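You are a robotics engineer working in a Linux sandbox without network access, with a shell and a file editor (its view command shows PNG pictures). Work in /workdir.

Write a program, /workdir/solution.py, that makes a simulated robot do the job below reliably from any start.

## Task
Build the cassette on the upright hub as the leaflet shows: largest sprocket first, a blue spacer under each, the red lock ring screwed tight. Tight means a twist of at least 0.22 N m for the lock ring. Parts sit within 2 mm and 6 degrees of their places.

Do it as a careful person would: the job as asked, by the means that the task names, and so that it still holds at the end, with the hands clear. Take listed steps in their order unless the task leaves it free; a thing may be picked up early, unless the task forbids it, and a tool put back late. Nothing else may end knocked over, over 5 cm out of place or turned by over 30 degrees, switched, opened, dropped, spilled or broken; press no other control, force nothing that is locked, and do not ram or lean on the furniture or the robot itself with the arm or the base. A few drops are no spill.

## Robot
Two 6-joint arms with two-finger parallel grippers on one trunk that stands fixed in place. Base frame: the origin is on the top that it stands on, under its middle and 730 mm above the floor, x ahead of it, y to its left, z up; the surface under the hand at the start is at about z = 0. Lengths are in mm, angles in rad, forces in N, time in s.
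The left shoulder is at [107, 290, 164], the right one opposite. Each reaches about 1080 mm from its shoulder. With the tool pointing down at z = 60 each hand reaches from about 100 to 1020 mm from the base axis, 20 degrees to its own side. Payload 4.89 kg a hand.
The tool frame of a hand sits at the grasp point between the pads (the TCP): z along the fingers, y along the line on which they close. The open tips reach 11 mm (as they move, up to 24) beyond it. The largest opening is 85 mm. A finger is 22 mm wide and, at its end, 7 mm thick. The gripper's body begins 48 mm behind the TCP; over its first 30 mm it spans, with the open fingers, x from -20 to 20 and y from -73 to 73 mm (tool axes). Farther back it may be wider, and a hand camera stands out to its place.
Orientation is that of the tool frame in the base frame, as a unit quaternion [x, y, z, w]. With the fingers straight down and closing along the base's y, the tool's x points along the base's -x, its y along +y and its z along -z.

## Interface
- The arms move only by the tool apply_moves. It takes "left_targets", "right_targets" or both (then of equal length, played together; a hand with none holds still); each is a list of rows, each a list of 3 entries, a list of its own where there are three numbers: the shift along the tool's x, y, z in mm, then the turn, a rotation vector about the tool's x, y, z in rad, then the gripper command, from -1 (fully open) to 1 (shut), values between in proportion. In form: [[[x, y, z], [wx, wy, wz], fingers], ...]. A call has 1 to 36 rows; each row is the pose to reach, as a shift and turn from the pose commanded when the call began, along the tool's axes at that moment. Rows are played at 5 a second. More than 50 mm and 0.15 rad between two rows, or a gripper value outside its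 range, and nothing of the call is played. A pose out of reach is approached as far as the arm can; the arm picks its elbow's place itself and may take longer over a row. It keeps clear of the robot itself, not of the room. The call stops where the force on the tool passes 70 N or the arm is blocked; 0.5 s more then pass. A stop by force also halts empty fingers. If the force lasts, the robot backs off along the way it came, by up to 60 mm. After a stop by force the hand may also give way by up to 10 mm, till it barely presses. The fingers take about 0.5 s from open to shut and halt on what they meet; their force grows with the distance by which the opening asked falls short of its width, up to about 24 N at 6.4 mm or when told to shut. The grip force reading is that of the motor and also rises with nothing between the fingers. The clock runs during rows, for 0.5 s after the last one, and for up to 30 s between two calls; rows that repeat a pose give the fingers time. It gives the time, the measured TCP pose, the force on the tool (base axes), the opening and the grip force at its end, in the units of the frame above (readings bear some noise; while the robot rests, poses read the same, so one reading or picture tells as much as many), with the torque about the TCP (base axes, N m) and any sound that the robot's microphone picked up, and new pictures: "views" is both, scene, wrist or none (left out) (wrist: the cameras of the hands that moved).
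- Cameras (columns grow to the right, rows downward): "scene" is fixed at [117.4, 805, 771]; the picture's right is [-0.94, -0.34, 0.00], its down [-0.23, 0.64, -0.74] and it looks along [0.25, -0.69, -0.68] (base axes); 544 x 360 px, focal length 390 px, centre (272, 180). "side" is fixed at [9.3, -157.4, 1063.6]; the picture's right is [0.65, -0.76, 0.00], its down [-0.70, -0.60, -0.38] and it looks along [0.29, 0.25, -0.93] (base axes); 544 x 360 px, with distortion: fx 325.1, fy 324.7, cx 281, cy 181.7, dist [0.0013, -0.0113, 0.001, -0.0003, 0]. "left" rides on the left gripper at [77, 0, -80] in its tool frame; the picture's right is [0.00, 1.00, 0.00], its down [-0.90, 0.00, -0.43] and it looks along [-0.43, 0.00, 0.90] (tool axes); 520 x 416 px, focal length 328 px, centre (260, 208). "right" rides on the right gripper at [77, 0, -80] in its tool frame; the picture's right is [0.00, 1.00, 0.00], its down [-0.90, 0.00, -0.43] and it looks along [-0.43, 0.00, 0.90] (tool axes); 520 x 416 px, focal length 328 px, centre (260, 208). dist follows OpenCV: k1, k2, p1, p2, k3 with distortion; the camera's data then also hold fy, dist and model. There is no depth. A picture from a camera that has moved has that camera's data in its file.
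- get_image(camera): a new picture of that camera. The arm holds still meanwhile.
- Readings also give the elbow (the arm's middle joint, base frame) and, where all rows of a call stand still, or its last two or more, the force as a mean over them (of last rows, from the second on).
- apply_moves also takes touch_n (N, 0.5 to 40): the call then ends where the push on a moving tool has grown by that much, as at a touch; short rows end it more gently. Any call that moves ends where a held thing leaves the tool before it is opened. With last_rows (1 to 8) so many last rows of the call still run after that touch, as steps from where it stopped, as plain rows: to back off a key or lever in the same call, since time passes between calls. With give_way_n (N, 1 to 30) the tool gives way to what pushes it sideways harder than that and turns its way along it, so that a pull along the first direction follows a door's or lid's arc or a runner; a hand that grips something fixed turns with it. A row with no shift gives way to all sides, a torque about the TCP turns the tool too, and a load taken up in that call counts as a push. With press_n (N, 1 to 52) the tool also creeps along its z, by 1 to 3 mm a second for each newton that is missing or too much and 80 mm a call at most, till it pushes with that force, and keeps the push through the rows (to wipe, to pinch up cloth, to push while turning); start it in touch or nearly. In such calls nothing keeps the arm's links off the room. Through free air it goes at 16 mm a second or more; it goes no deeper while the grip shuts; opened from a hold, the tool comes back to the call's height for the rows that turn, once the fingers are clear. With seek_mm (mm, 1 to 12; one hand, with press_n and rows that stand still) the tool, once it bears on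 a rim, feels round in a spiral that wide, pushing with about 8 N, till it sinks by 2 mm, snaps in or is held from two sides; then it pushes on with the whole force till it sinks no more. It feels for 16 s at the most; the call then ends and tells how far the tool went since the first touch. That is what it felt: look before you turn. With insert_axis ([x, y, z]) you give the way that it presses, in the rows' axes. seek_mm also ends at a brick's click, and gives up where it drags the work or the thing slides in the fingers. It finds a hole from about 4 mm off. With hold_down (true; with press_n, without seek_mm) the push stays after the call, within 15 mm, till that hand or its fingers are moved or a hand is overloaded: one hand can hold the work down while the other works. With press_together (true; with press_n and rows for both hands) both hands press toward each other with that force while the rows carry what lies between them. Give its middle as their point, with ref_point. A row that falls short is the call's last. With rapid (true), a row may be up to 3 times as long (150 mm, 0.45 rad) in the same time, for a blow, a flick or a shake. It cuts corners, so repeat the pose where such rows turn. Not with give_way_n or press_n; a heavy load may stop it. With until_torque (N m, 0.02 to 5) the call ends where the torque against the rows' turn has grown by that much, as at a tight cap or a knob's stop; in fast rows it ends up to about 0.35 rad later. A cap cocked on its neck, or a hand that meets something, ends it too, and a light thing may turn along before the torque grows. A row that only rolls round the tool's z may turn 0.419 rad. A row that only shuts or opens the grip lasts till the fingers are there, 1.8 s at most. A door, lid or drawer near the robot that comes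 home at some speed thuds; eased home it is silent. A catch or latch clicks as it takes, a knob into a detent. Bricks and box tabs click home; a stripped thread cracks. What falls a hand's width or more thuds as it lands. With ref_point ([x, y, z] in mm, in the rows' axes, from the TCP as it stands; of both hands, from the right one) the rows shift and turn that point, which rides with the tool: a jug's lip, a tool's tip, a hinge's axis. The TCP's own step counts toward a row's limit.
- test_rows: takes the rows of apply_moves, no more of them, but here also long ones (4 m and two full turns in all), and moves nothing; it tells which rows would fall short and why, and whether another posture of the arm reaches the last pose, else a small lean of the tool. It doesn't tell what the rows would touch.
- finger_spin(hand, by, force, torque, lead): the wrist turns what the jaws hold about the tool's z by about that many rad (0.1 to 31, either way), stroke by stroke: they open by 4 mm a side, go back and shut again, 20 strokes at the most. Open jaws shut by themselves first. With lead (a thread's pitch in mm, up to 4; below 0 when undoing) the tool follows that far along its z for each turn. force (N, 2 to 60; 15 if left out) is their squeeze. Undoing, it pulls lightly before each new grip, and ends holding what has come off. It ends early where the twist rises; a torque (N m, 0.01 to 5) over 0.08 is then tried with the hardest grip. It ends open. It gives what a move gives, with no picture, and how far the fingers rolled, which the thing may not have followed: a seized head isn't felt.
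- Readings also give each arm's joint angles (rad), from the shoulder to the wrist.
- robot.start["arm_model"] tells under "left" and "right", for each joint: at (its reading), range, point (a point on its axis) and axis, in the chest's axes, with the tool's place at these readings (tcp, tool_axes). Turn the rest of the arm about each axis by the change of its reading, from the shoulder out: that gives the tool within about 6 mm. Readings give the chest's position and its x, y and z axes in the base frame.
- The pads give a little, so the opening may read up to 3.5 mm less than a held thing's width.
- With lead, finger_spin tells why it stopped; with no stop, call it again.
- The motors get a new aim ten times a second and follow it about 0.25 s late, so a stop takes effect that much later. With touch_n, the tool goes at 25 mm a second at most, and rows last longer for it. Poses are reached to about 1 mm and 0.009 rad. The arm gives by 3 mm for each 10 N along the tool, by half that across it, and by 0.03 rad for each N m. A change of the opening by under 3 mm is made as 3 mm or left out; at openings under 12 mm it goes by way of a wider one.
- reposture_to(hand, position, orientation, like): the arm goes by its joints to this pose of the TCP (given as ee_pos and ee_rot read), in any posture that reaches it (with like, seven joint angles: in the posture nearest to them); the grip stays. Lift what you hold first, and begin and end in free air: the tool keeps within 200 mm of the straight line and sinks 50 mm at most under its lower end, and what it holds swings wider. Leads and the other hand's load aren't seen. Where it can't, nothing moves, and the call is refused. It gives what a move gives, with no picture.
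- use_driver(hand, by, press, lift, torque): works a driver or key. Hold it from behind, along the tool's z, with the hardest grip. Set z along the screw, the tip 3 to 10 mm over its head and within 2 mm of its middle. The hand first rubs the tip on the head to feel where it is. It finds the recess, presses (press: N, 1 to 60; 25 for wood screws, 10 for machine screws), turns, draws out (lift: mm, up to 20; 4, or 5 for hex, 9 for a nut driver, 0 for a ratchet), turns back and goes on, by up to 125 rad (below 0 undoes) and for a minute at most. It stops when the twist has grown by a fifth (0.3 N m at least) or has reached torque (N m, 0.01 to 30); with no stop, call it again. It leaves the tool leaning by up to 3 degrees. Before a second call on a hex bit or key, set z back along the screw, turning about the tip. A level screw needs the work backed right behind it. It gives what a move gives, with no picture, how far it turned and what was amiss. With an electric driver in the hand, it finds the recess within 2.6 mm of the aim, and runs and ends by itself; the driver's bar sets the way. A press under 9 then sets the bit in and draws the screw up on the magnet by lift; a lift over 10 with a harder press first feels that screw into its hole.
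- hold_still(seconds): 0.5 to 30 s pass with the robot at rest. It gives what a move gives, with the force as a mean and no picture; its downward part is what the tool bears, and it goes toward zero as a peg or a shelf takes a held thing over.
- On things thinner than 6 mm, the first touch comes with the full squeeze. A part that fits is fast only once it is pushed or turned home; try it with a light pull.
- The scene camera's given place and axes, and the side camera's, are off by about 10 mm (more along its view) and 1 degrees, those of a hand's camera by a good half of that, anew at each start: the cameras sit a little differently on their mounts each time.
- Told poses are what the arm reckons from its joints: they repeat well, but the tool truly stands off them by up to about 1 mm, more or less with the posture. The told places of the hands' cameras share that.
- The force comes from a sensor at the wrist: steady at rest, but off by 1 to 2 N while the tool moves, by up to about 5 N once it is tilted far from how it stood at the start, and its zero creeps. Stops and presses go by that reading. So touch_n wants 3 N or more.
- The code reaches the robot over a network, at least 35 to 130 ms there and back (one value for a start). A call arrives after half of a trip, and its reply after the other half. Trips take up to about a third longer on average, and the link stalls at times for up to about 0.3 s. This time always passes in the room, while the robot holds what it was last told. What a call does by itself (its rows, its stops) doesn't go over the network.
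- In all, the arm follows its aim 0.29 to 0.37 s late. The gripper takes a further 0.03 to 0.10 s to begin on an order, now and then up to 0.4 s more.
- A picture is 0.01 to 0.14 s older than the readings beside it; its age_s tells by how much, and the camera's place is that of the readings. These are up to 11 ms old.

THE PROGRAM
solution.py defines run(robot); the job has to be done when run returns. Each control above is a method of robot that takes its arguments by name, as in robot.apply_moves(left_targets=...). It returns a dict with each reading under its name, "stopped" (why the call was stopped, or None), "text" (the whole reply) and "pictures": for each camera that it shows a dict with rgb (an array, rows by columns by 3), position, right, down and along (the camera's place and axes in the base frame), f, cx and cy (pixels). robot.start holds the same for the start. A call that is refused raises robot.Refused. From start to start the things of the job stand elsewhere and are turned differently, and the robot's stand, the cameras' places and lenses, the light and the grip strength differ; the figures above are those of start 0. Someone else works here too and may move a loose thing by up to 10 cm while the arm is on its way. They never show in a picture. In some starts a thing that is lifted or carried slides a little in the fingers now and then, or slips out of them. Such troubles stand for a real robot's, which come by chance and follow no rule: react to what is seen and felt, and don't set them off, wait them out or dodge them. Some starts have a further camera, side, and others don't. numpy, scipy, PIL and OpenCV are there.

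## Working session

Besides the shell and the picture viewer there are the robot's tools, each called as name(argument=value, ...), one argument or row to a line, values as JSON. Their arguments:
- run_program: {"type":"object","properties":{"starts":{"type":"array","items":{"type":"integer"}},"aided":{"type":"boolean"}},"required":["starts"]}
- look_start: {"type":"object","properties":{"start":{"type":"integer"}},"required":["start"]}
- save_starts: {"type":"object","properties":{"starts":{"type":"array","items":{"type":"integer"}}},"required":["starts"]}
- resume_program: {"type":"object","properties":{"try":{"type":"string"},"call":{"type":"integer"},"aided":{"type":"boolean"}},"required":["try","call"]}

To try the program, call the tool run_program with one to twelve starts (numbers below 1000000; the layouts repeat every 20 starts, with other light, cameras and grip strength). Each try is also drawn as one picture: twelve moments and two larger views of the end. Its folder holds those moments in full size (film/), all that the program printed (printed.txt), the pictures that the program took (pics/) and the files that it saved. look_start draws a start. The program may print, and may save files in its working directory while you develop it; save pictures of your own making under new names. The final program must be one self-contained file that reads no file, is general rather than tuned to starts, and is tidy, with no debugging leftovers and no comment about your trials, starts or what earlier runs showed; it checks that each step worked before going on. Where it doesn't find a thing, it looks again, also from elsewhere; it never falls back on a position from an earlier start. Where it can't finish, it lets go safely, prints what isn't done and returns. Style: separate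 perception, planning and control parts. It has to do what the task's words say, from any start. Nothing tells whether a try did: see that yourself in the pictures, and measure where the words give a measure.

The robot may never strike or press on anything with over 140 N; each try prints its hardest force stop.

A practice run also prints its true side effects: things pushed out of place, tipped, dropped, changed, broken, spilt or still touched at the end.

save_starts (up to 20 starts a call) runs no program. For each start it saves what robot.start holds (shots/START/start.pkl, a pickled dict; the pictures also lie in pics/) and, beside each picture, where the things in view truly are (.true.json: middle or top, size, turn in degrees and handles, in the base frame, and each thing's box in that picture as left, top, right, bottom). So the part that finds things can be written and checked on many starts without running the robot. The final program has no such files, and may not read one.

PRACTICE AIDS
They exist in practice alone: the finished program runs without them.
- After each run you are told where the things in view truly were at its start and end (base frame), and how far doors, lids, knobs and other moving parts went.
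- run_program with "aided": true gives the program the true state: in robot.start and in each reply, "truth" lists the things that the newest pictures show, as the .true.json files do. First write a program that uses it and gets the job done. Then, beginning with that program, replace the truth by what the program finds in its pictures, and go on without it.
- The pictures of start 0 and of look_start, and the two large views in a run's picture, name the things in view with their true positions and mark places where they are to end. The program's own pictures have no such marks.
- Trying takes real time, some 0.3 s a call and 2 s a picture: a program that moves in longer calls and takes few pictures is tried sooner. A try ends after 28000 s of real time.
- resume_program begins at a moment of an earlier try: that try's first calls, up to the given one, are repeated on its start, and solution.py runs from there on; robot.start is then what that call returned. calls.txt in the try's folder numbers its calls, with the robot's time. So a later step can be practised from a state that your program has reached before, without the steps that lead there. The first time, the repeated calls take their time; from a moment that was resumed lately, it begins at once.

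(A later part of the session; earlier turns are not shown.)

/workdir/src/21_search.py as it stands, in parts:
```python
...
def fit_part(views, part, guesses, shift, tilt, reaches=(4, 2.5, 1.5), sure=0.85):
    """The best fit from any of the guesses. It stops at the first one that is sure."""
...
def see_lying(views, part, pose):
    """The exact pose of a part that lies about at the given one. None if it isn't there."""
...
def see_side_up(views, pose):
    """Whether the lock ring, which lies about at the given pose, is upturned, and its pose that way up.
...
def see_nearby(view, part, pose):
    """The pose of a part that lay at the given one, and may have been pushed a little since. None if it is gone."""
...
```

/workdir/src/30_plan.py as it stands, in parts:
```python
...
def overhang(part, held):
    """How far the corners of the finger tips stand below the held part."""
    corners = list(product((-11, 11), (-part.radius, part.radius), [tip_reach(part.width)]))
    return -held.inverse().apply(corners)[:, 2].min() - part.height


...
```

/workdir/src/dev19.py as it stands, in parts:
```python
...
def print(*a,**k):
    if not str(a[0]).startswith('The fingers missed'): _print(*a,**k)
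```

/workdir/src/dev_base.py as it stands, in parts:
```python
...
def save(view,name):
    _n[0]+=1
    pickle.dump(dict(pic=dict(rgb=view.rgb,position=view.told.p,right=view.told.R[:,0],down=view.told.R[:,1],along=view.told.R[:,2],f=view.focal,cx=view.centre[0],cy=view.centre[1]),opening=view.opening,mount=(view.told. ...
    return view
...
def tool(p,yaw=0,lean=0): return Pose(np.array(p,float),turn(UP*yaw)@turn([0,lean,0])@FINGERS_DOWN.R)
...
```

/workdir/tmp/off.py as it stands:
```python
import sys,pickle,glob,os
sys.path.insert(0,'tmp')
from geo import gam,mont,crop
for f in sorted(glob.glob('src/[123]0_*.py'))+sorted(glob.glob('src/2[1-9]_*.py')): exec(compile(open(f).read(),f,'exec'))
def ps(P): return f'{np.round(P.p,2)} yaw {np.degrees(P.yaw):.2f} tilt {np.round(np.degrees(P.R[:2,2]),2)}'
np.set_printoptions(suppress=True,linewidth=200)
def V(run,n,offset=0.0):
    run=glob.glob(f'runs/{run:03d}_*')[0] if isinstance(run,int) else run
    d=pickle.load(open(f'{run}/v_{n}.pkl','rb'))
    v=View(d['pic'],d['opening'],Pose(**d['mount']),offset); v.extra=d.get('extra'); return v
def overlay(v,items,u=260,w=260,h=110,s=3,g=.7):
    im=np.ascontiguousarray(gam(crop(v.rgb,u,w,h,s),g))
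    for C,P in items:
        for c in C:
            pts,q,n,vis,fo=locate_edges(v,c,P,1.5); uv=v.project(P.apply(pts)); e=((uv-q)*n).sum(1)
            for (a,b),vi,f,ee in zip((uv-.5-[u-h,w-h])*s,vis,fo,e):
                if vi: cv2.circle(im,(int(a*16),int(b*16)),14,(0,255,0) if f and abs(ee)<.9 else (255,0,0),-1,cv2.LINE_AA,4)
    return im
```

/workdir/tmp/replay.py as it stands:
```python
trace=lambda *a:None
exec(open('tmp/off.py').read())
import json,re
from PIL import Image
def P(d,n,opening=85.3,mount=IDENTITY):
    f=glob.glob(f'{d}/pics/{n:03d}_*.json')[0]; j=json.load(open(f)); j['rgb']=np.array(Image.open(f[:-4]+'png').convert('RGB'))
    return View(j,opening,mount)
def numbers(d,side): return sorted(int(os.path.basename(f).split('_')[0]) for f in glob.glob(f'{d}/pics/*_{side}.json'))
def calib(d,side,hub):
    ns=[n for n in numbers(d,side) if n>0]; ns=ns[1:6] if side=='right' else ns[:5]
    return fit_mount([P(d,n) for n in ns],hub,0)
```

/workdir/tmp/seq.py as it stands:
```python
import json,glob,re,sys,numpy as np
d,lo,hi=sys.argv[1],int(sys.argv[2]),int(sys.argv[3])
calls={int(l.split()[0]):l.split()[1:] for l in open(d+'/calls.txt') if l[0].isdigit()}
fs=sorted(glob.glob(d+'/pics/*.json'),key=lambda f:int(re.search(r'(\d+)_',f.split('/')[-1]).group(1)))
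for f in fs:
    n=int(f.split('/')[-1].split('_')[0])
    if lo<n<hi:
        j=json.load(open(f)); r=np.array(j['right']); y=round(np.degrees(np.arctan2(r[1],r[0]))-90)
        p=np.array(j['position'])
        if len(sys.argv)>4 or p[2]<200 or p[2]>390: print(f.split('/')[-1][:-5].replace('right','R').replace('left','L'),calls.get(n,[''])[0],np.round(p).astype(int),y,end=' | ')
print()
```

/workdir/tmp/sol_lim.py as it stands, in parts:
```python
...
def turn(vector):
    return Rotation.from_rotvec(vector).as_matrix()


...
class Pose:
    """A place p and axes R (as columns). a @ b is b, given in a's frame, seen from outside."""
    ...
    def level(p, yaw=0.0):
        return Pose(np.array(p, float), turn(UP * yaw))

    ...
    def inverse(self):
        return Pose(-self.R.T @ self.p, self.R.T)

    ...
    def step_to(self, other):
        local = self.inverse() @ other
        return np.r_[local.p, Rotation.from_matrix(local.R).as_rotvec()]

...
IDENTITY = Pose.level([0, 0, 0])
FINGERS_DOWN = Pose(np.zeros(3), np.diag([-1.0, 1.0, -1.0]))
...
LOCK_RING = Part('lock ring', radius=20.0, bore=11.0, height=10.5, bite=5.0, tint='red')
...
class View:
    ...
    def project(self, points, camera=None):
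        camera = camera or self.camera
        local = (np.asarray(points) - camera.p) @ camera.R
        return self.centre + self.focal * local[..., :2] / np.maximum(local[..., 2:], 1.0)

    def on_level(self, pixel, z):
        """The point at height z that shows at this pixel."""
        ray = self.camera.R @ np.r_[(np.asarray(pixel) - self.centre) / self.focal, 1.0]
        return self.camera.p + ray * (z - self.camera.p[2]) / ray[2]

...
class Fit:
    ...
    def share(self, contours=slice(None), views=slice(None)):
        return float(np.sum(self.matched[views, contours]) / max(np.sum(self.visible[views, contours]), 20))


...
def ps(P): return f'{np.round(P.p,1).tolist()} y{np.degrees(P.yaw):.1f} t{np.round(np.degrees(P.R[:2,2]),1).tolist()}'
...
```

```bash
cd /workdir && cat src/20_percep.py
```

```text
# ======================================================================================
# Perception
# ======================================================================================

# Mixes of the logarithms of red, green and blue. The tints don't change with light or shade.
TINTS = {'light': (1 / 3, 1 / 3, 1 / 3), 'blue': (-1, 0, 1), 'green': (-1, 1, 0), 'red': (1, -1, 0)}
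GRAZING = 0.22  # The sine of the lowest angle from which a flat thing's outline still tells its pose.


def logarithm(colours):
    return np.log(colours + 8)


class View:
    """One picture of a hand's camera. mount is how the camera sits off its told place."""

    def __init__(self, picture, opening, mount=IDENTITY, offset=0.0):
        axes = np.stack([picture['right'], picture['down'], picture['along']], 1)
        self.told = Pose(np.array(picture['position'], float) - offset, Rotation.from_matrix(axes).as_matrix())
        self.tool = self.told @ self.camera_in_tool().inverse()
        self.focal = float(picture['f'])
        self.centre = np.array([picture['cx'], picture['cy']], float)
        self.opening = opening
        self.rgb = np.asarray(picture['rgb'])
        self.smooth = gaussian_filter(self.rgb.astype(np.float32), (0.6, 0.6, 0))
        self.set_mount(mount)

    @staticmethod
    def camera_in_tool():
        s, c = np.sin(CAMERA_LEAN), np.cos(CAMERA_LEAN)
        return Pose(CAMERA_PLACE, np.array([[0, -c, -s], [1, 0, 0], [0, -s, c]]))

    def set_mount(self, mount):
        self.camera = self.told @ mount
        self.hidden = np.zeros(self.rgb.shape[:2], np.uint8)
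        self._hide_fingers()

    def project(self, points, camera=None):
        camera = camera or self.camera
        local = (np.asarray(points) - camera.p) @ camera.R
        return self.centre + self.focal * local[..., :2] / np.maximum(local[..., 2:], 1.0)

    def on_level(self, pixel, z):
        """The point at height z that shows at this pixel."""
        ray = self.camera.R @ np.r_[(np.asarray(pixel) - self.centre) / self.focal, 1.0]
        return self.camera.p + ray * (z - self.camera.p[2]) / ray[2]

    def along_sight(self, point, rise):
        """The point that shows at the same pixel as this one, and lies higher by rise."""
        return self.on_level(self.project(point), point[2] + rise)

    def sample(self, pixels):
        """Colours at these pixels; nan outside the picture and on the hand's own fingers."""
        where = [pixels[..., 1] - 0.5, pixels[..., 0] - 0.5]
        colours = np.stack([map_coordinates(self.smooth[..., k], where, order=1, cval=np.nan) for k in range(3)], -1)
        colours[map_coordinates(self.hidden, where, order=0) > 0] = np.nan
        return colours

    def hide(self, corners):
        """Leave out of the picture what lies behind the convex body with these corners."""
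        pixels = np.round(self.project(corners) - 0.5).astype(np.int32)
        cv2.fillConvexPoly(self.hidden, cv2.convexHull(pixels), 1)

    def _hide_fingers(self):
        half, tip = self.opening / 2, tip_reach(self.opening)
        boxes = [(12, half - 0.5, half + 9, tip - 42, tip + 1), (12, half + 4, half + 16, tip - 50, tip - 6),
                 (19, min(half, 25), 78, -60, tip - 36)]
        for wide, inner, outer, back, front in boxes:
            for side in (-1, 1):
                self.hide(self.tool.apply(list(product((-wide, wide), (side * inner, side * outer), (back, front)))))


@dataclass
class Contour:
    """Edge points of a thing in its own frame, with level normals that point out of the material.

    The tint falls by at least contrast along the normal (no tint: any change will do). A wall of the given depth
    hangs below the points; where it faces the camera, its lower edge is the outline.
    With far_only, the points whose wall faces the camera are left out.
    """
    points: np.ndarray
    normals: np.ndarray
    tint: str
    contrast: float
    wall: float = 0.0
    rounding: float = 0.0
    far_only: bool = False

    def seen_from(self, eye):
        """The points of the outline that show from the eye, and their normals."""
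        sight = eye - self.points
        slope = np.arctan2(np.sum(sight * self.normals, 1), sight[:, 2])
        facing = slope > 0
        drop = np.where(facing, self.wall - self.rounding, self.rounding) + self.rounding * np.sin(slope)
        points = self.points - np.outer(drop, UP) - self.normals * (self.rounding * (1 - np.cos(slope)))[:, None]
        keep = ~(facing & self.far_only) & (eye[2] > GRAZING * np.linalg.norm(eye))
        hole = -np.sum(self.points * self.normals, 1)
        keep &= (hole < 0) | (2 * hole * np.abs(np.tan(slope)) * eye[2] ** 2 >= self.wall * eye[:2] @ eye[:2])
        return points[keep], self.normals[keep]


def circle(radius, z, tint, contrast, inward=False, count=72, **options):
    out = heading(np.arange(count) * 2 * np.pi / count)
    return Contour(out * radius + UP * z, -out if inward else out, tint, contrast, **options)


def locate_edges(view, contour, pose, reach):
    """Look up to reach pixels across the contour for its edge.

    Returns the model points, where each was found, the normals in the picture, and whether
    each could be seen and was found.
    """
    points, normals = contour.seen_from(pose.inverse().apply(view.camera.p))
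    pixels = view.project(pose.apply(points))
    along = view.project(pose.apply(points + 0.1 * np.cross(UP, normals))) - pixels
    outward = view.project(pose.apply(points + 0.1 * normals)) - pixels
    across = along[:, ::-1] * [-1, 1] / (np.linalg.norm(along, axis=1, keepdims=True) + 1e-9)
    across *= np.where(np.sum(across * outward, 1) < 0, -1, 1)[:, None]
    offsets = np.arange(-reach - 2.25, reach + 2.26, 0.25)
    colours = view.sample(pixels[:, None] + across[:, None] * offsets[:, None])
    change, offsets = colours[:, :-8] - colours[:, 8:], offsets[4:-4]
    ratio = logarithm(colours[:, :-8]) - logarithm(colours[:, 8:])
    fall = ratio @ TINTS[contour.tint] if contour.tint else np.linalg.norm(ratio, axis=2)
    visible = ~np.isnan(fall[:, len(offsets) // 2])
    here = fall[:, 5:-5]
    peak = (here >= fall[:, 4:-6]) & (here > fall[:, 6:-4]) & (here > contour.contrast)
    merit = np.sqrt(np.where(peak, here, 0)) * np.exp(-0.5 * (offsets[5:-5] / reach) ** 2)
    row, best = np.arange(len(points))[:, None], merit.argmax(1)[:, None] + 5
    # Logarithms pull a blurred edge toward its dark side, so the plain colours give its place.
    near = best + np.arange(-5, 6)
    steepness = np.nan_to_num(np.sum(change[row, near] * change[row, best], 2))
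    weight = np.maximum(steepness - 0.7 * steepness.max(1, keepdims=True), 0) + 1e-9
    shift = np.sum(weight * offsets[near], 1) / weight.sum(1)
    return points, pixels + across * shift[:, None], across, visible, visible & peak.any(1)


@dataclass
class Fit:
    """A fitted pose, and for each view and contour how many points were in sight and on an edge."""
    pose: Pose
    visible: np.ndarray
    matched: np.ndarray

    def share(self, contours=slice(None), views=slice(None)):
        return float(np.sum(self.matched[views, contours]) / max(np.sum(self.visible[views, contours]), 20))


def edge_errors(view, pose, points, pixels, across):
    """How many pixels the points lie off their edges, and the slopes of that for a nudge of model or camera."""
    local = view.camera.inverse().apply(pose.apply(points))
    depth = np.maximum(local[:, 2:], 1.0)
    errors = np.sum((view.centre + view.focal * local[:, :2] / depth - pixels) * across, 1)
    slope = np.c_[across, -np.sum(across * local[:, :2] / depth, 1)] * view.focal / depth
    in_model = slope @ view.camera.R.T @ pose.R
    return errors, np.c_[in_model, np.cross(points, in_model), -slope, -np.cross(local, slope)]


def fit_contours(views, contours, start, freedom, reaches=(5, 3, 2, 1.5), mount=None):
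    """Move a model till its contours lie on the edges in the views.

    freedom is how far each of the six coordinates (along the model's axes) may be off the start.
    With a mount, the camera's mount is fitted too, from that one on.
    """
    freedom = np.r_[freedom, np.repeat([10.0, 0.03], 3) * (mount is not None)]
    step, pose = np.zeros(12), start
    for reach in reaches:
        edges = [(view, locate_edges(view, contour, pose, reach)) for view in views for contour in contours]
        found = [(view, [column[edge[4]] for column in edge[:3]]) for view, edge in edges]
        for _ in range(5):
            errors, slopes = map(np.concatenate, zip(*(edge_errors(view, pose, *edge) for view, edge in found)))
            slopes *= freedom
            weighted = slopes.T / (1 + (errors / max(0.5, reach / 3)) ** 2)
            step -= np.linalg.solve(weighted @ slopes + np.eye(12), weighted @ errors + step)
            pose = start.nudged((step * freedom)[:6])
            for view in views if mount is not None else ():
                view.camera = view.told @ mount.nudged((step * freedom)[6:])
    counts = [(edge[3].sum(), np.sum(edge[4] & (np.abs(edge_errors(view, pose, *edge[:3])[0]) < 0.9)))
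              for view, edge in edges]
    return Fit(pose, *np.reshape(counts, (len(views), len(contours), 2)).transpose(2, 0, 1))


def plate_contour(axis):
    """The two sides of the plate that face along its x (0) or y (1) axis."""
    spread = np.arange(4 - PLATE_HALF[1 - axis], PLATE_HALF[1 - axis] - 3, 4)
    normals = np.repeat(heading([axis * np.pi / 2, (axis + 2) * np.pi / 2]), len(spread), 0)
    points = normals * PLATE_HALF[axis] + np.cross(UP, normals) * np.tile(spread, 2)[:, None]
    return Contour(points + UP * (PLATE_THICKNESS - HUB_HEIGHT), normals, 'green', 0.1, far_only=True)


PLATE = [plate_contour(0), plate_contour(1)]
FLANGE = circle(FLANGE_RADIUS, FLANGE_LEVEL, 'light', 0.12)
AXLE = circle(AXLE_RADIUS, AXLE_LEVEL, 'light', 0.12, count=48)
TIP = circle(TIP_RADIUS, TIP_LEVEL, 'light', 0.12, count=48)
RIM = circle(RIM_RADIUS, 0, 'light', 0.12, inward=True)


def sprocket_contours(teeth):
    def outline(angle):
        phase = np.abs(wrap(angle * teeth / (2 * np.pi), 1))
        radii = pitch_radius(teeth) + np.interp(phase, np.linspace(0, 0.5, 11), TOOTH_OUTLINE)
        return heading(angle) * radii[:, None]

    angles = (np.arange(teeth)[:, None] + [0, .17, .22, .27, .32, .5, .68, .73, .78, .83]).ravel() * 2 * np.pi / teeth
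    normals = np.cross(outline(angles + 0.25 / teeth) - outline(angles - 0.25 / teeth), UP)
    rim = Contour(outline(angles), normals / np.linalg.norm(normals, axis=1, keepdims=True), None, 0.08, far_only=True)
    angles = (np.arange(SPLINES)[:, None] + [-.1, 0, .1, .35, .45, .55, .65]).ravel() * 2 * np.pi / SPLINES
    radii = np.where(np.abs(wrap(angles, 2 * np.pi / SPLINES)) < NOTCH_WIDTH / 2, NOTCH_RADIUS, BORE_RADIUS)
    return [rim, Contour(heading(angles) * radii[:, None], -heading(angles), None, 0.08, far_only=True)]


def ring_contours(part, radius, wall, rounding, level=0.0):
    return [circle(radius, level, part.tint, 0.15, wall=wall, rounding=rounding),
            circle(part.bore, 0, part.tint, 0.15, inward=True, wall=part.height, rounding=rounding)]


CONTOURS = {SPACER: ring_contours(SPACER, SPACER.radius, SPACER.height, 0.65),
            LOCK_RING: ring_contours(LOCK_RING, KNURL_RADIUS, KNURL_HEIGHT, 0.4),
            UPTURNED_RING: ring_contours(LOCK_RING, KNURL_RADIUS, KNURL_HEIGHT, 0.4, KNURL_HEIGHT - LOCK_RING.height),
            **{part: sprocket_contours(part.teeth) for part in SPROCKETS}}
```

```bash
cd /workdir && cat src/21_search.py
```

```text
class Plan:
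    """A picture, redrawn as a map of the level plane at height z."""

    def __init__(self, view, z, step):
        self.step = step
        self.places = view.on_level(view.centre, z) + self.grid(320)
        self.logs = logarithm(view.sample(view.project(self.places)))
        self.seen = ~np.isnan(self.logs[..., 0])

    def grid(self, half):
        line = np.arange(-(half // self.step), half // self.step + 1) * self.step
        return np.stack(np.meshgrid(line, line, [0.0], indexing='ij'), -1)[:, :, 0]

    def tint(self, name):
        return np.nan_to_num(self.logs @ TINTS[name])

    def mean(self, values, weights):
        """The weighted mean of the values around each place; nan where too little is in sight."""
        weights = weights[::-1, ::-1] / np.abs(weights).sum()
        cover = fftconvolve(self.seen.astype(float), np.abs(weights), 'same')
        return fftconvolve(1.0 * values, weights, 'same') / np.maximum(cover, 0.6) * np.where(cover > 0.6, 1, np.nan)

    def peaks(self, score, least, count):
        """Indices of the highest separate peaks."""
        score = np.nan_to_num(score, nan=-1)
        found = np.argwhere((score == maximum_filter(score, int(30 / self.step))) & (score > least))
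        return sorted(map(tuple, found), key=lambda index: -score[index])[:count]

    def pose(self, index, yaw=0.0):
        return Pose.level(self.places[index], yaw)


def ring_guesses(plan, part):
    """Scores and poses where a ring of the part's colour stands out from what lies around it."""
    distance = np.linalg.norm(plan.grid(part.radius + 9), axis=-1)
    tint = plan.tint(part.tint)
    score = (plan.mean(tint, 1.0 * ((distance > 0.7 * part.bore) & (distance < part.radius + 1)))
             - plan.mean(tint, 1.0 * ((distance > part.radius + 3) & (distance < part.radius + 9))))
    return [(score[index], [plan.pose(index)]) for index in plan.peaks(score, 0.12, 12 if part is SPACER else 3)]


def sprocket_guesses(plan, part):
    """Scores and poses where the picture ripples round a circle as the part's teeth do, lighter or darker."""
    around = plan.grid(part.radius + 2)
    band = 1.0 * (np.abs(np.linalg.norm(around, axis=-1) - pitch_radius(part.teeth) + 0.4) < 2.2)
    wave = band * np.exp(1j * part.teeth * np.arctan2(around[..., 1], around[..., 0]))
    guesses = []
    for tint in map(plan.tint, ('blue', 'light')):
        level = plan.mean(tint, band)
        ripple = plan.mean(tint, wave) - level * plan.mean(plan.seen, wave)
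        score = np.abs(ripple) / np.sqrt(np.abs(plan.mean(tint ** 2, band) - level ** 2) + 0.03 ** 2)
        guesses += [(score[index], [plan.pose(index, np.angle(sign * ripple[index]) / part.teeth) for sign in (-1, 1)])
                    for index in plan.peaks(score, 0.25, 2)]
    return guesses


def part_guesses(plan, part):
    return sprocket_guesses(plan, part) if part.teeth else ring_guesses(plan, part)


def tilted(poses, angles, count=8, depth=0.0):
    """The poses, and each of them tipped by each of the angles in count directions, about a point this far under it."""
    return poses + [pose.nudged([0, 0, -depth, *(angle * axis)]).nudged([0, 0, depth, 0, 0, 0])
                    for angle in angles for pose in poses for axis in heading(np.arange(count) * 2 * np.pi / count)]


def tooth_turns(part, poses):
    """The poses; for a sprocket, also each of them turned by a third and by two thirds of a tooth."""
    return [pose @ Pose.level([0, 0, 0], angle) for pose in poses
            for angle in (np.arange(3) * 2 * np.pi / 3 / part.teeth if part.teeth else [0])]


def fit_part(views, part, guesses, shift, tilt, reaches=(4, 2.5, 1.5), sure=0.85):
    """The best fit from any of the guesses. It stops at the first one that is sure."""
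    best = None
    for guess in guesses:
        fit = fit_contours(views, CONTOURS[part], guess, [*shift, tilt, tilt, 0.1 if part.teeth else 0], reaches)
        if best is None or fit.share() > best.share():
            best = fit
        if best.share() > sure:
            break
    return best


def tooth_pattern(view, part, pose):
    """How alike, from 0 to 1, all of a sprocket's teeth differ in colour from the gaps beside them."""
    places = heading(np.arange(2 * part.teeth) * np.pi / part.teeth) * (pitch_radius(part.teeth) - 0.6)
    logs = logarithm(view.sample(view.project(pose.apply(places))))
    steps = logs[1::2] - (logs[::2] + np.roll(logs[::2], -1, 0)) / 2
    steps = steps[~np.isnan(steps[:, 0])]
    return np.linalg.norm(steps.mean(0)) / np.sqrt(np.sum(steps ** 2, 1).mean() + 1e-9) if len(steps) > 4 else 0


def confirm_part(views, view, part, guesses):
    """The fit of a part guessed in one view, if two or more of the views show it lying low."""
    least = 0.52 if part is SPACER else 0.58  # A spacer's narrow wall blurs from afar.
    for angles in ((), (0.25, 0.5) if part.teeth else (0.4, 0.8)):
        fits = sorted((fit_part([view], part, [guess], (5, 5, 10), 0.2)
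                       for guess in tilted(guesses, angles, depth=part.height / 2)), key=Fit.share, reverse=True)
        depths = [Pose(view.along_sight(fit.pose.p, z - fit.pose.p[2]), fit.pose.R)
                  for z in (26, 18, 10, 34, 2) for fit in fits[:4] if fit.share() > 0.5]
        fit = fit_part(views, part, depths, (5, 5, 5), 0.2)
        if fit and part.tint:
            fit = max(fit, fit_part(views, part, [fit.pose], (5, 5, 5), 0.2, (6, 4, 2.5, 1.5)), key=Fit.share)
        if fit and fit.share() > least and np.sum(fit.matched.sum(1) > 35) > 1 and -3 < fit.pose.p[2] < 50:
            if not part.teeth or sum(tooth_pattern(other, part, fit.pose) > 0.6 for other in views) > 1:
                return fit
    return None


def count_teeth(views, part, fit):
    """The kind and pose of a fitted part. A half hidden sprocket may fit better with one tooth more or less."""
    fits = {part: fit}
    for kind in SPROCKETS:
        if abs(kind.teeth - part.teeth) == 1 and fit.share() < 0.85:
            fits[kind] = fit_part(views, kind, tooth_turns(kind, [Pose.level(fit.pose.p), fit.pose]), (5, 5, 5), 0.2)
    best = max(fits, key=lambda kind: fits[kind].share() + 0.03 * (kind is part))
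    return best, fits[best].pose


def hide_hub(view, hub):
    """Leave the hub and its cassette out of the picture, so that a part counts as hidden behind them, not as absent."""
    cassette = (SPROCKETS[-1].radius, STACK_TOP), (SPROCKETS[0].radius, SEATS[1]), (FLANGE_RADIUS, FLANGE_LEVEL)
    barrel = (BARREL_RADIUS, FLANGE_LEVEL), (BARREL_RADIUS, LOWER_FLANGE_LEVEL)
    for circles in (cassette, barrel, [(FLANGE_RADIUS, LOWER_FLANGE_LEVEL)]):
        corners = [heading(np.arange(24) * np.pi / 12) * radius + UP * z for radius, z in circles]
        view.hide(hub.apply(np.vstack(corners)))


def find_parts(views, parts, hub):
    """The loose parts of these kinds, each as its kind and pose. Of two guesses at one place the better counts.

    Grey metal looks bluish against wood, so a spacer that seems to lie where a sprocket does is left out.
    """
    guesses, found, tried = [], [], []
    for view in views:
        hide_hub(view, hub)
        plan = Plan(view, POST_SEAT, 1.5)
        guesses += [(score, view, part, poses) for part in parts for score, poses in part_guesses(plan, part)]
    for _, view, part, poses in sorted(guesses, key=lambda guess: -guess[0]):
        taken = [pose for kind, pose in found if kind.tint == part.tint and apart(pose, poses[0]) < 20]
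        if not taken and sum(apart(pose, poses[0]) < 20 for pose in tried) < 4:
            tried.append(poses[0])
            fit = confirm_part(views, view, part, poses)
            if fit and not any(kind.tint == part.tint and apart(fit.pose, other) < 10 for kind, other in found):
                found.append(count_teeth(views, part, fit))
    return [(part, pose) for part, pose in found
            if part is not SPACER or not any(kind.teeth and apart(pose, other) < 10 for kind, other in found)]


def ripple(view, pose, radius, z=0.0):
    """For each colour, the mean and the ninefold ripple (as a complex number) round a circle about the pose."""
    angles = np.arange(180) * 2 * np.pi / 180
    logs = logarithm(view.sample(view.project(pose.apply(heading(angles) * radius + UP * z))))
    seen = ~np.isnan(logs[:, 0])
    waves = np.outer(angles[seen], [0, 1, 2, 3, SPLINES])
    terms = np.linalg.lstsq(np.c_[np.cos(waves), np.sin(waves)], logs[seen], rcond=None)[0]
    return terms[0], terms[4] + 1j * terms[9]


def keyed(view, part, pose):
    """A sprocket's pose, turned by whole teeth till its x axis runs through a notch of the bore."""
    mixed, wave = ripple(view, pose, (BORE_RADIUS + NOTCH_RADIUS) / 2)
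    metal, _ = ripple(view, pose, NOTCH_RADIUS + 0.7)
    phase = np.angle(wave @ (mixed - metal))
    gaps = np.arange(part.teeth) * 2 * np.pi / part.teeth
    return pose @ Pose.level([0, 0, 0], gaps[np.argmin(np.abs(wrap(SPLINES * gaps - phase)))])


def see_lying(views, part, pose):
    """The exact pose of a part that lies about at the given one. None if it isn't there."""
    guesses = [pose] + [Pose(views[0].along_sight(pose.p, rise), pose.R) for rise in (-7, 7)]
    fit = fit_part(views, part, guesses + tilted([pose], (0.25,))[1:], (5, 5, 3), 0.1, (8, 5, 2.5, 1.5))
    if fit.share(views=-1) < 0.6:
        return None
    if fit.pose.tilt < 0.07:
        fit = fit_part(views, part, [Pose.level(fit.pose.p, fit.pose.yaw)], (2, 2, 2), 0, (2.5, 1.5))
    return keyed(views[-1], part, fit.pose) if part.teeth else fit.pose


def see_side_up(views, pose):
    """Whether the lock ring, which lies about at the given pose, is upturned, and its pose that way up.

    It takes two views: in a single one, the ring has the same outline when it is upturned and tilted the other way.
    """
    places = [views[0].along_sight(pose.p, rise) for rise in (0, -5, 5)]
    guesses = [Pose(place, axes) for place in places for axes in (pose.R, np.eye(3))] + tilted([pose], (0.3,))[1:]
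    upright, upturned = (fit_part(views, part, guesses, (5, 5, 3), 0.1, (8, 5, 2.5, 1.5), sure=1)
                         for part in (LOCK_RING, UPTURNED_RING))
    trace('side up', round(upright.share(), 2), round(upturned.share(), 2))  # DEV
    return (True, upturned.pose) if upturned.share() > upright.share() else (False, upright.pose)


def see_nearby(view, part, pose):
    """The pose of a part that lay at the given one, and may have been pushed a little since. None if it is gone."""
    found = see_lying([view], part, pose)
    if found is None:
        guesses = [guess for _, poses in part_guesses(Plan(view, pose.p[2], 1.0), part) for guess in poses
                   if apart(guess, pose) < 40]
        found = guesses and see_lying([view], part, fit_part([view], part, guesses, (5, 5, 3), 0.1).pose)
    return found or None


def see_held(view, part, held):
    """The part's pose in the tool frame, where it was last at held. None if it doesn't show."""
    slid = [held.shifted([x, 0, z]) for z in (0, 3, -3) for x in (0, 3, -3, 6, -6)]
    turned = [held.nudged([0, 0, 0, 0, 0, yaw]) for yaw in (0.1, -0.1) if part.teeth]
    tipped = [Pose(pose.p, turn([0, angle, 0]) @ pose.R) for angle in (0.15, -0.15, 0.35, -0.35) for pose in slid[:3]]
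    fit = fit_part([view], part, [view.tool @ pose for pose in slid + turned + tipped], (3, 3, 0.3), 0.15, sure=0.78)
    return view.tool.inverse() @ fit.pose if fit.share() > 0.5 else None


def hides_spacer(view, pose):
    """Whether no blue shows where a sprocket at this pose has its metal. Teeth lower in the stack can mimic its own."""
    places = pose.apply(heading(np.arange(60) * np.pi / 30) * (NOTCH_RADIUS + 0.7))
    return np.mean(logarithm(view.sample(view.project(places))) @ TINTS['blue'] > 0.4) < 0.07


def see_on_hub(view, part, hub, seat):
    """The part's pose if it hangs anywhere on the hub from its seat up, or lies askew on the top. Else None."""
    levels = [hub.shifted(UP * (z + part.height)) for z in np.arange(seat, 5, 2.5)]
    offsets = [0, *(5 * heading(np.arange(6) * np.pi / 3)), *(9 * heading(np.arange(12) * np.pi / 6))]
    askew = tooth_turns(part, [hub.shifted(UP * (part.height + 1) + offset) for offset in offsets])
    best = None
    for guesses, shift in ((levels[:1], 0.7), (tilted(levels, (0.12,), 4), 0.7), (tilted(askew, (0.3,), 4), 4)):
        fit = fit_part([view], part, guesses, (shift, shift, 3), 0.1)
        best = fit if best is None or fit.share() > best.share() + 0.03 else best
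        trace('on hub', ps(hub.inverse() @ fit.pose), 'want', round(seat + part.height, 1), fit.visible, fit.matched)  # DEV
        if best.share() > (0.45 if part is SPACER else 0.75):
            break
    if part.teeth and not hides_spacer(view, best.pose):
        return None
    return best.pose if best.share() > (0.3 if part is SPACER else 0.52) else None


def see_under_ring(view, ring, hub):
    """The pose of the top sprocket, from its teeth that show round the lock ring. None if they don't."""
    head = heading(np.arange(24) * np.pi / 12) * (LOCK_RING.radius + 0.5)
    view.hide(ring.apply(np.vstack([head, head - UP * KNURL_HEIGHT, head * 0.75 - UP * LOCK_RING.height])))
    fits = [fit_part([view], SPROCKETS[-1], [hub.nudged([x, y, STACK_TOP - 0.4, 0, 0, yaw])], (1, 1, 0.3), 0)
            for x, y, yaw in product((0, -2.5, 2.5), (0, -2.5, 2.5), (0, -0.12, 0.12, -0.24, 0.24))]
    fit = max(fits, key=lambda fit: fit.share() + 0.15 * (fit is fits[0]))
    trace('under', ps(hub.inverse() @ fit.pose), fit.visible, fit.matched)  # DEV
    return fit.pose if fit.share() > 0.5 else None


def find_hub(view):
    """The hub's pose, but for half a turn, from the outline of its green plate. None if it doesn't show."""
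    plan = Plan(view, BOARD_TOP + PLATE_THICKNESS, 2.5)
    tint, guesses = plan.tint('green'), []
    for yaw in np.arange(0, np.pi, np.pi / 24):
        beyond = np.max(np.abs(plan.grid(105) @ turn(UP * yaw))[..., :2] - PLATE_HALF, -1)
        score = plan.mean(tint, 1.0 * (np.abs(beyond + 6) < 6)) - plan.mean(tint, 1.0 * (np.abs(beyond - 6) < 6))
        guesses += [(score[index], plan.pose(index, yaw)) for index in plan.peaks(score, 0.08, 1)]
    for _, guess in sorted(guesses, key=lambda item: -item[0])[:4]:
        fit = fit_contours([view], PLATE, guess.at_height(BOARD_TOP + HUB_HEIGHT), [10, 10, 4, 0, 0, 0.2], (8, 5, 3, 2))
        if min(fit.share(0), fit.share(1)) > 0.5:
            return fit.pose
    return None


def see_hub(views, hub):
    """The exact pose of the hub, which stood at the given one. None if it doesn't stand there."""
    contours, freedom = [*PLATE, AXLE, TIP, RIM], [5, 5, 0, 0.01, 0.01, 0.1]
    starts = [hub, fit_contours(views, PLATE, hub, [8, 8, 0, 0, 0, 0.1], (12, 8, 5)).pose]
    fit = max((fit_contours(views, contours, start, freedom) for start in starts), key=Fit.share)
    trace('hub', ps(fit.pose), fit.visible.sum(0), fit.matched.sum(0))  # DEV
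    if fit.share(slice(0, 2)) < 0.3 or np.sum(fit.matched[:, 2:4]) < 30:
        return None
    return Pose.level(fit.pose.p, fit.pose.yaw)


def fit_mount(views, hub, leeway):
    """The hub's pose and the camera's mount, from views of the bare hub, the first one from straight above.

    leeway is how far the hub's height may be off the given one.
    """
    def mount():
        return views[0].told.inverse() @ views[0].camera

    freedom = [10, 10, leeway, 0, 0, 0.2]
    fit = fit_contours(views, PLATE, hub, freedom, (20, 12, 8, 5, 3), mount())
    fit = fit_contours(views, [*PLATE, FLANGE, AXLE, TIP, RIM], fit.pose, freedom, (4, 3, 2, 1.5, 1.5), mount())
    trace('mount', ps(fit.pose), round(fit.share(), 2), np.round(IDENTITY.step_to(mount()), 3))  # DEV
    if fit.share() < 0.4:
        return None
    gap_ahead = ripple(views[0], fit.pose, 16.8, -3)[1].mean().real > 0
    return Pose.level(fit.pose.p, fit.pose.yaw + np.pi * gap_ahead), mount()
```

```bash
cd /workdir && python tmp/seq.py runs/057_start676705 840 1000 all; cat > tmp/m1.py <<'E'
import sys,glob,numpy as np,cv2
from PIL import Image
d=sys.argv[1]; out=sys.argv[2]; ns=list(map(int,sys.argv[3:]))
ims=[]
for n in ns:
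    f=glob.glob(f'{d}/pics/{n:03d}_*.png')[0]; im=np.array(Image.open(f).convert('RGB'))
    im=im[110:390,120:400]; im=(255*(im/255.)**.75).astype(np.uint8); im=cv2.resize(im,(336,336),interpolation=cv2.INTER_CUBIC)
    cv2.putText(im,f.split('/')[-1][:-4],(4,16),0,.55,(255,255,0),2); ims.append(im)
while len(ims)%4: ims.append(ims[0]*0)
Image.fromarray(np.vstack([np.hstack(ims[i:i+4]) for i in range(0,len(ims),4)])).save(out)
E
python tmp/m1.py runs/057_start676705 tmp/f1.png 844 855 863 866 872 886 943 950 952 964 967 973 985 988 994 998
```

```text
844_R 1362.6 [290 159 257] -57 | 849_L 1366.6 [402 518 302] 90 | 851_L 1368.4 [402 438 301] 90 | 855_L 1372.2 [402 490 155] 90 | 863_L 1380.2 [281  92 240] -1 | 866_L 1382.8 [236  95 233] 0 | 872_L 1387.7 [260  94 259] 0 | 886_L 1398.5 [335  94 401] 0 | 889_L 1400.7 [357 204 381] 0 | 892_L 1402.4 [387 344 381] 0 | 895_L 1407.2 [357 474 381] 0 | 899_R 1413.6 [354 -56 379] 0 | 902_R 1416.1 [ 385 -197  379] 0 | 905_R 1421.2 [ 355 -327  378] 0 | 909_L 1425.5 [447  75 381] 0 | 912_L 1428.8 [287 104 382] 0 | 915_L 1431.4 [296 244 381] 0 | 918_L 1437.6 [446 264 381] 0 | 921_L 1439.8 [456 494 382] 0 | 924_L 1444.6 [337 494 381] 0 | 928_R 1450.8 [444  74 380] 0 | 931_R 1454.0 [284  44 380] 0 | 934_R 1457.4 [295 -97 380] 0 | 937_R 1460.3 [ 445 -116  379] 0 | 940_R 1466.0 [ 455 -347  379] 0 | 943_R 1469.4 [ 335 -346  378] 0 | 950_R 1486.8 [333  94 400] 0 | 952_R 1489.3 [255  94 258] 0 | 964_R  [292  87 258] 11 | 967_R  [234  86 239] 11 | 973_R  [257  79 258] 12 | 985_R  [311  96 277] -5 | 988_R  [254 112 252] -4 | 994_R  [256 100 258] -4 | 996_R  [256 100 258] -4 | 998_R  [256 100 258] -4 | 
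```

View /workdir/tmp/f1.png

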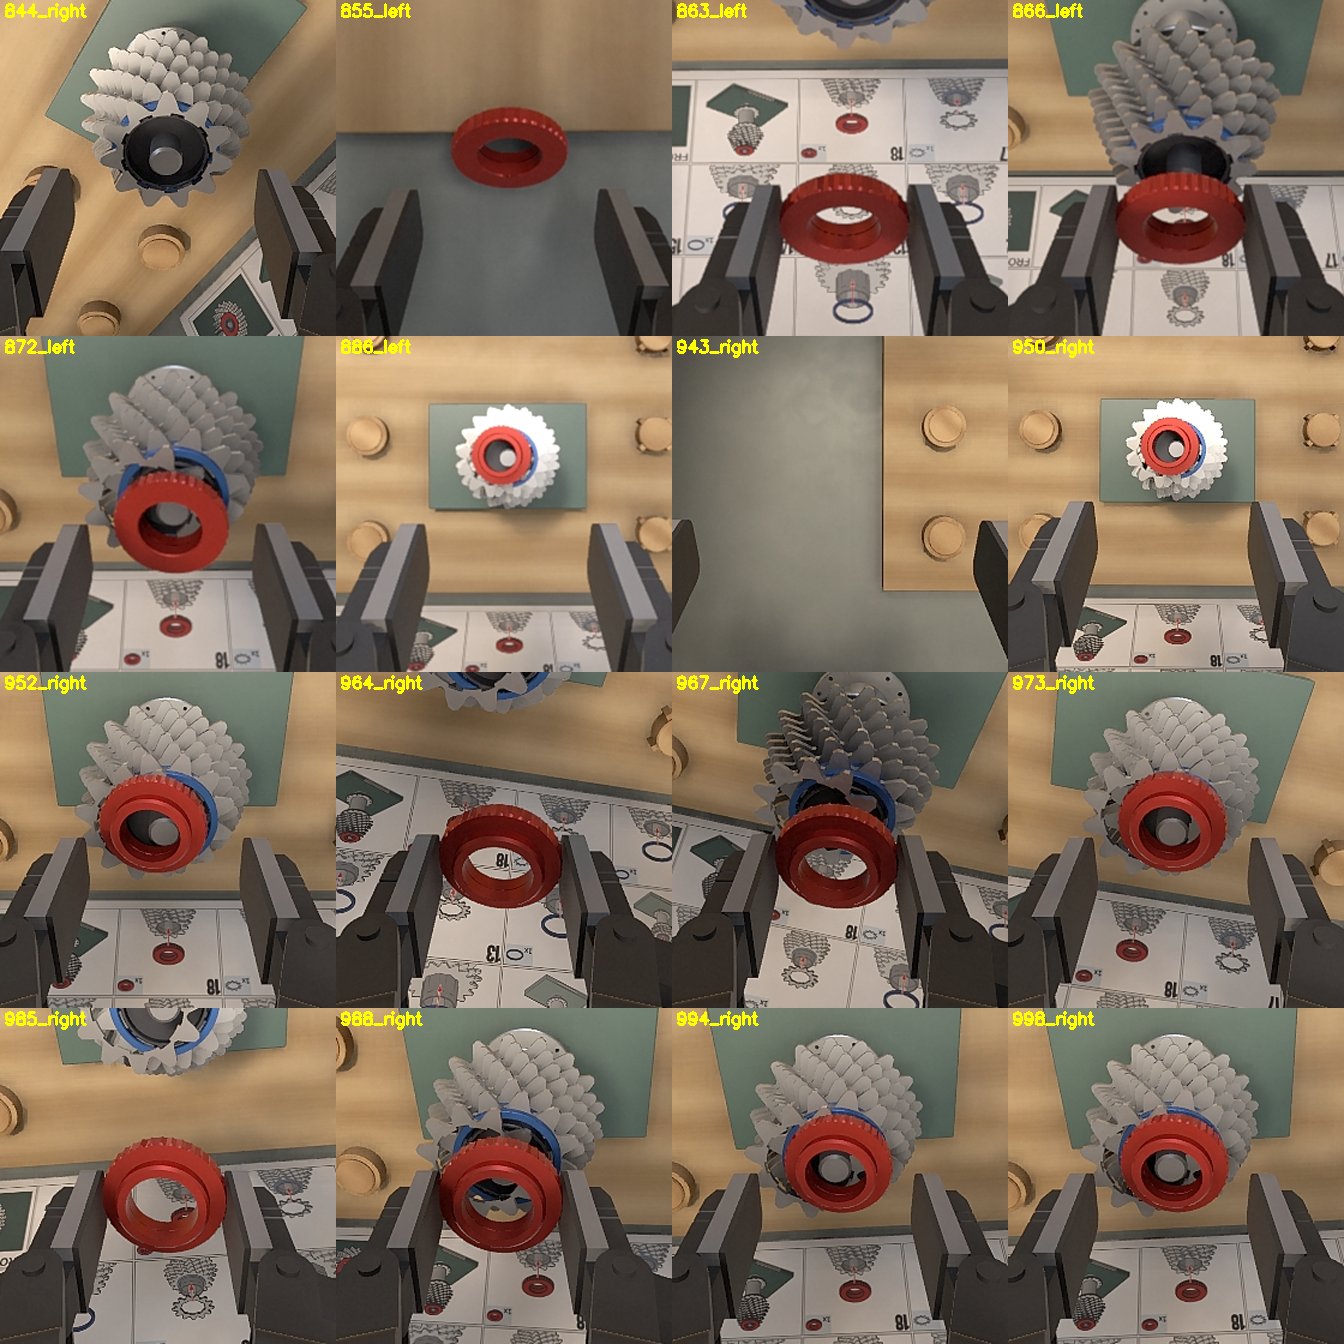

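```bash
cd /workdir && sed -n '800,836p' runs/057_start676705/calls.txt | tr '\n' ';'; cat > tmp/t11.py <<'E'
exec(open('tmp/replay.py').read())
d='runs/057_start676705'
hub0=Pose.level([335,95,132.8],-np.pi/2)
hub,mount=calib(d,'left',hub0); print(ps(hub),IDENTITY.step_to(mount))
v849,v851,v855=P(d,849,85.3,mount),P(d,851,85.3,mount),P(d,855,54,mount)
for v in (v849,v851,v855): print('tool',ps(v.tool@FINGERS_DOWN))
g=Pose.level(v849.on_level(v849.project([404,508,14]),14))
pose=see_nearby(v849,LOCK_RING,g); print(ps(pose))
up,pose=see_side_up([v849,v851],pose); print(up,ps(pose))
pose=see_lying([v849,v851],LOCK_RING,pose); print(ps(pose))
pose=see_lying([v849,v851,v855],LOCK_RING,pose); print(ps(pose))
print('rel',ps(FINGERS_DOWN@(v855.tool.inverse()@pose)))
for n in (863,866):
    v=P(d,n,39.5,mount); print(n,'tool',ps(v.tool@FINGERS_DOWN))
    best=[]
    for lean in np.arange(-.8,.81,.1):
      for z in (13,16,19,22):
        held=Pose(np.array([0,0,z]),turn([0,lean,0])@FINGERS_DOWN.R)
        f=fit_part([v],LOCK_RING,[v.tool@held],(3,3,.3),.15)
        h=v.tool.inverse()@f.pose; best.append((f.share(),h))
    best.sort(key=lambda b:-b[0])
    for s,h in best[:6]: print('   ',round(s,2),ps(FINGERS_DOWN@h),'| world',ps(v.tool@h),'overhang',round(overhang(LOCK_RING,h)+10.5,1))
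E
OMP_NUM_THREADS=1 python tmp/t11.py
```

```text
800 1311.5 s apply_moves;801 1311.6 s get_image;802 1312.5 s test_rows;803 1313.8 s apply_moves;804 1320.4 s apply_moves;805 1320.4 s get_image;806 1321.7 s test_rows;807 1323.8 s apply_moves;808 1325.0 s apply_moves;809 1326.3 s apply_moves;810 1329.0 s apply_moves;811 1332.4 s apply_moves;812 1332.5 s get_image;813 1333.7 s apply_moves;814 1334.8 s apply_moves;815 1334.9 s get_image;816 1336.1 s apply_moves;817 1339.3 s apply_moves;818 1340.6 s apply_moves;819 1341.7 s apply_moves;820 1342.9 s apply_moves;821 1343.0 s get_image;822 1343.5 s test_rows;823 1344.5 s apply_moves;824 1345.8 s apply_moves;825 1347.0 s apply_moves;826 1348.8 s apply_moves;827 1350.1 s apply_moves;828 1351.0 s apply_moves;829 1351.8 s apply_moves;830 1353.1 s apply_moves;831 1354.3 s apply_moves;832 1355.6 s apply_moves;833 1355.7 s test_rows;834 1357.1 s apply_moves;835 1357.2 s get_image;836 1357.6 s test_rows;[335.02  94.35 132.8 ] yaw -89.98 tilt [0. 0.] [-0.34232164 -4.81178907  3.71323148 -0.00684679 -0.00748971  0.00373041]
tool [401.46 553.29 196.22] yaw 90.00 tilt [ 0.14 24.7 ]
tool [401.38 473.12 195.7 ] yaw 89.89 tilt [ 0.21 24.59]
tool [402.04 526.57  50.26] yaw 89.86 tilt [ 0.14 23.92]
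[400.87 501.85  13.62] yaw -0.01 tilt [ 0.06 41.73]
False [400.91 502.13  17.1 ] yaw -0.06 tilt [ 0.17 42.27]
[400.91 502.13  17.31] yaw -0.05 tilt [ 0.16 42.32]
[401.23 501.91  17.32] yaw -0.00 tilt [ 0.05 42.21]
rel [ -8.65   0.69 -40.23] yaw -89.91 tilt [22.18  0.12]
863 tool [383.25  90.87 196.16] yaw -0.41 tilt [-22.28   0.69]
    0.99 [  3.95  -0.09 -18.98] yaw 0.00 tilt [12.77 -0.47] | world [394.27  90.53 180.22] yaw -0.38 tilt [-9.96  0.14] overhang 6.9
    0.99 [  4.19  -0.08 -19.28] yaw -0.03 tilt [12.62 -0.51] | world [394.6   90.54 180.03] yaw -0.39 tilt [-10.12   0.11] overhang 6.6
    0.9 [  2.52  -0.05 -17.12] yaw -0.05 tilt [13.83 -0.34] | world [392.23  90.6  181.37] yaw -0.46 tilt [-8.88  0.27] overhang 8.6
    0.84 [  2.3   -0.08 -16.8 ] yaw -0.04 tilt [14.06 -0.36] | world [391.9   90.58 181.58] yaw -0.44 tilt [-8.65  0.25] overhang 8.9
    0.8 [  2.1   -0.08 -16.52] yaw -0.02 tilt [14.23 -0.46] | world [391.61  90.59 181.75] yaw -0.41 tilt [-8.48  0.14] overhang 9.2
    0.44 [ -1.04   1.96 -15.46] yaw -0.96 tilt [24.13 -3.8 ] | world [388.32  92.66 181.49] yaw -0.72 tilt [ 2.04 -3.29] overhang 11.7
866 tool [329.78  93.25 174.04] yaw -0.36 tilt [-13.88   0.7 ]
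    0.91 [  4.08  -0.07 -19.22] yaw -0.02 tilt [12.63 -0.39] | world [338.4   92.92 156.39] yaw -0.40 tilt [-1.29  0.24] overhang 6.6
    0.89 [  3.82  -0.06 -18.91] yaw 0.00 tilt [12.79 -0.34] | world [338.07  92.93 156.63] yaw -0.39 tilt [-1.12  0.29] overhang 6.9
    0.69 [  1.89  -0.06 -16.68] yaw -0.10 tilt [14.05 -0.64] | world [335.65  92.97 158.32] yaw -0.46 tilt [ 0.17 -0.02] overhang 9.0
    0.69 [  1.69  -0.27 -16.44] yaw -0.07 tilt [14.11 -0.67] | world [335.41  92.77 158.51] yaw -0.43 tilt [ 0.23 -0.06] overhang 9.2
    0.67 [  1.51  -0.06 -16.23] yaw -0.04 tilt [14.16 -0.86] | world [335.18  92.98 158.66] yaw -0.38 tilt [ 0.29 -0.25] overhang 9.4
    0.51 [ -0.98  -0.26 -12.89] yaw -0.05 tilt [14.18 -0.46] | world [331.95  92.83 161.3 ] yaw -0.43 tilt [0.3  0.16] overhang 11.9
```

```bash
cd /workdir
cat > solution.py <<'E'
import numpy as np
from PIL import Image
def show(tag,r,s='left'):
    print(tag,{k:r[f'{s}_{k}'] for k in ('ee_pos','ee_rot','force','wrist_torque','grip_width')},r.get('stopped'))
    for t in r.get('truth',[]) or []:
        if any(w in str(t) for w in ('eleven','lock')): print('   ',str(t)[:300])
def run(robot):
    show('start',robot.start); print(robot.start['text'][:400])
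    r=robot.get_image(camera='left'); show('pic',{**robot.start,**r})
    r=robot.get_image(camera='right'); show('pic',{**robot.start,**r})
    r=robot.apply_moves(left_targets=[[[0,0,0],[0,0,0],1-2*50/85.3]]*2,views='wrist'); show('open',r)
    r=robot.get_image(camera='right'); show('pic',{**robot.start,**r})
E
```

```text
(no output)
```

resume_program(
  try="057_start676705",
  call=817,
  aided=true,
)

```text
start 676705: the program ran to its end; ended at 1341 s after 4 calls; force stops 0; side effects: none; picture: runs/058_start676705/film.png
truly, at the start (base frame, mm): cassette spacer middle [220.0, 235.0, 26.0], turned -90.0 degrees; eighteen tooth sprocket middle [417.0, -40.0, 25.0], turned -90.0 degrees; cassette spacer middle [220.0, 325.0, 26.0], turned -90.0 degrees; seventeen tooth sprocket middle [213.0, -145.0, 25.0], turned -73.0 degrees; cassette spacer middle [220.0, 415.0, 26.0], turned -90.0 degrees; sixteen tooth sprocket middle [417.0, -250.0, 25.0], turned -56.0 degrees; cassette spacer middle [315.0, 235.0, 26.0], turned -90.0 degrees; fifteen tooth sprocket middle [315.0, -145.0, 25.0], turned -39.0 degrees; cassette spacer middle [315.0, 325.0, 26.0], turned -90.0 degrees; fourteen tooth sprocket middle [417.0, -145.0, 25.0], turned -22.0 degrees; cassette spacer middle [315.0, 415.0, 26.0], turned -90.0 degrees; thirteen tooth sprocket middle [213.0, -40.0, 25.0], turned -5.0 degrees; cassette spacer middle [410.0, 235.0, 26.0], turned -90.0 degrees; twelve tooth sprocket middle [315.0, -250.0, 25.0], turned 12.0 degrees; cassette spacer middle [410.0, 325.0, 26.0], turned -90.0 degrees; eleven tooth sprocket middle [315.0, -40.0, 25.0], turned 29.0 degrees
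truly, at the end (base frame, mm): cassette spacer middle [335.0, 95.0, 107.0], turned -100.0 degrees; eighteen tooth sprocket middle [335.0, 94.0, 100.0], turned -90.0 degrees; cassette spacer middle [335.0, 95.0, 97.0], turned -100.0 degrees; seventeen tooth sprocket middle [335.0, 94.0, 105.0], turned -90.0 degrees; cassette spacer middle [335.0, 95.0, 102.0], turned -101.0 degrees; sixteen tooth sprocket middle [335.0, 94.0, 109.0], turned -90.0 degrees; cassette spacer middle [335.0, 95.0, 112.0], turned -101.0 degrees; fifteen tooth sprocket middle [335.0, 94.0, 114.0], turned -90.0 degrees; cassette spacer middle [335.0, 95.0, 117.0], turned -100.0 degrees; fourteen tooth sprocket middle [335.0, 95.0, 119.0], turned -90.0 degrees; thirteen tooth sprocket middle [335.0, 94.0, 124.0], turned -90.0 degrees; cassette spacer middle [335.0, 94.0, 126.0], turned -101.0 degrees; twelve tooth sprocket middle [335.0, 95.0, 129.0], turned 29.0 degrees; cassette spacer middle [335.0, 94.0, 131.0], turned -101.0 degrees; eleven tooth sprocket middle [336.0, 84.0, 133.0], turned -86.0 degrees; lock ring middle [339.0, 94.0, 141.0], turned 26.0 degrees
start {'ee_pos': [328.9, 93.8, 160.3], 'ee_rot': [0.003, 0.992, -0.005, 0.123], 'force': [1.2, 0.5, 0.0], 'wrist_torque': [-0.06, 0.13, 0.01], 'grip_width': 40.0} None
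    {'name': 'eleven tooth sprocket', 'centre': [336.0, 84.0, 134.0], 'size': [49.0, 49.0, 2.0], 'yaw': -86.0, 'tilt': 9, 'foot_top_z': [129.0, 138.0]}
clock: 1339.3
left_ee_pos: [328.9, 93.8, 160.3]
left_ee_rot: [0.003, 0.992, -0.005, 0.123]
left_force: [1.2, 0.5, 0.0]
left_wrist_torque: [-0.06, 0.13, 0.01]
left_grip_width: 40.0
left_finger_force: 22.2
left_joint angles: [0.641, -0.161, 0.0, 2.292, 2.337, 1.709, 0.621]
left_elbow: [2.0, 455.1, 583.9]
right_ee_pos: [389.5, -149.8, 274.6]
right_ee_rot: [-0.001, 0.976, 0.001, -0.22]
right_force: [1
pic {'ee_pos': [328.9, 93.8, 160.3], 'ee_rot': [0.003, 0.992, -0.005, 0.123], 'force': [1.2, 0.5, 0.0], 'wrist_torque': [-0.06, 0.13, 0.01], 'grip_width': 40.0} None
    {'name': 'eleven tooth sprocket', 'centre': [336.0, 84.0, 134.0], 'size': [49.0, 49.0, 2.0], 'yaw': -86.0, 'tilt': 9, 'foot_top_z': [129.0, 138.0]}
pic {'ee_pos': [328.9, 93.8, 160.3], 'ee_rot': [0.003, 0.992, -0.005, 0.123], 'force': [1.2, 0.5, 0.0], 'wrist_torque': [-0.06, 0.13, 0.01], 'grip_width': 40.0} None
    {'name': 'eleven tooth sprocket', 'centre': [336.0, 84.0, 134.0], 'size': [49.0, 49.0, 2.0], 'yaw': -86.0, 'tilt': 9, 'foot_top_z': [129.0, 138.0]}
open {'ee_pos': [328.9, 93.9, 160.3], 'ee_rot': [0.003, 0.992, -0.005, 0.123], 'force': [1.2, 0.6, -0.2], 'wrist_torque': [-0.08, 0.12, 0.01], 'grip_width': 50.4} None
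    {'name': 'eleven tooth sprocket', 'centre': [336.0, 84.0, 133.0], 'size': [49.0, 49.0, 2.0], 'yaw': -86.0, 'tilt': 7, 'foot_top_z': [129.0, 137.0]}
pic {'ee_pos': [328.9, 93.8, 160.3], 'ee_rot': [0.003, 0.992, -0.005, 0.123], 'force': [1.2, 0.5, 0.0], 'wrist_torque': [-0.06, 0.13, 0.01], 'grip_width': 40.0} None
    {'name': 'eleven tooth sprocket', 'centre': [336.0, 84.0, 133.0], 'size': [49.0, 49.0, 2.0], 'yaw': -86.0, 'tilt': 7, 'foot_top_z': [129.0, 137.0]}
```

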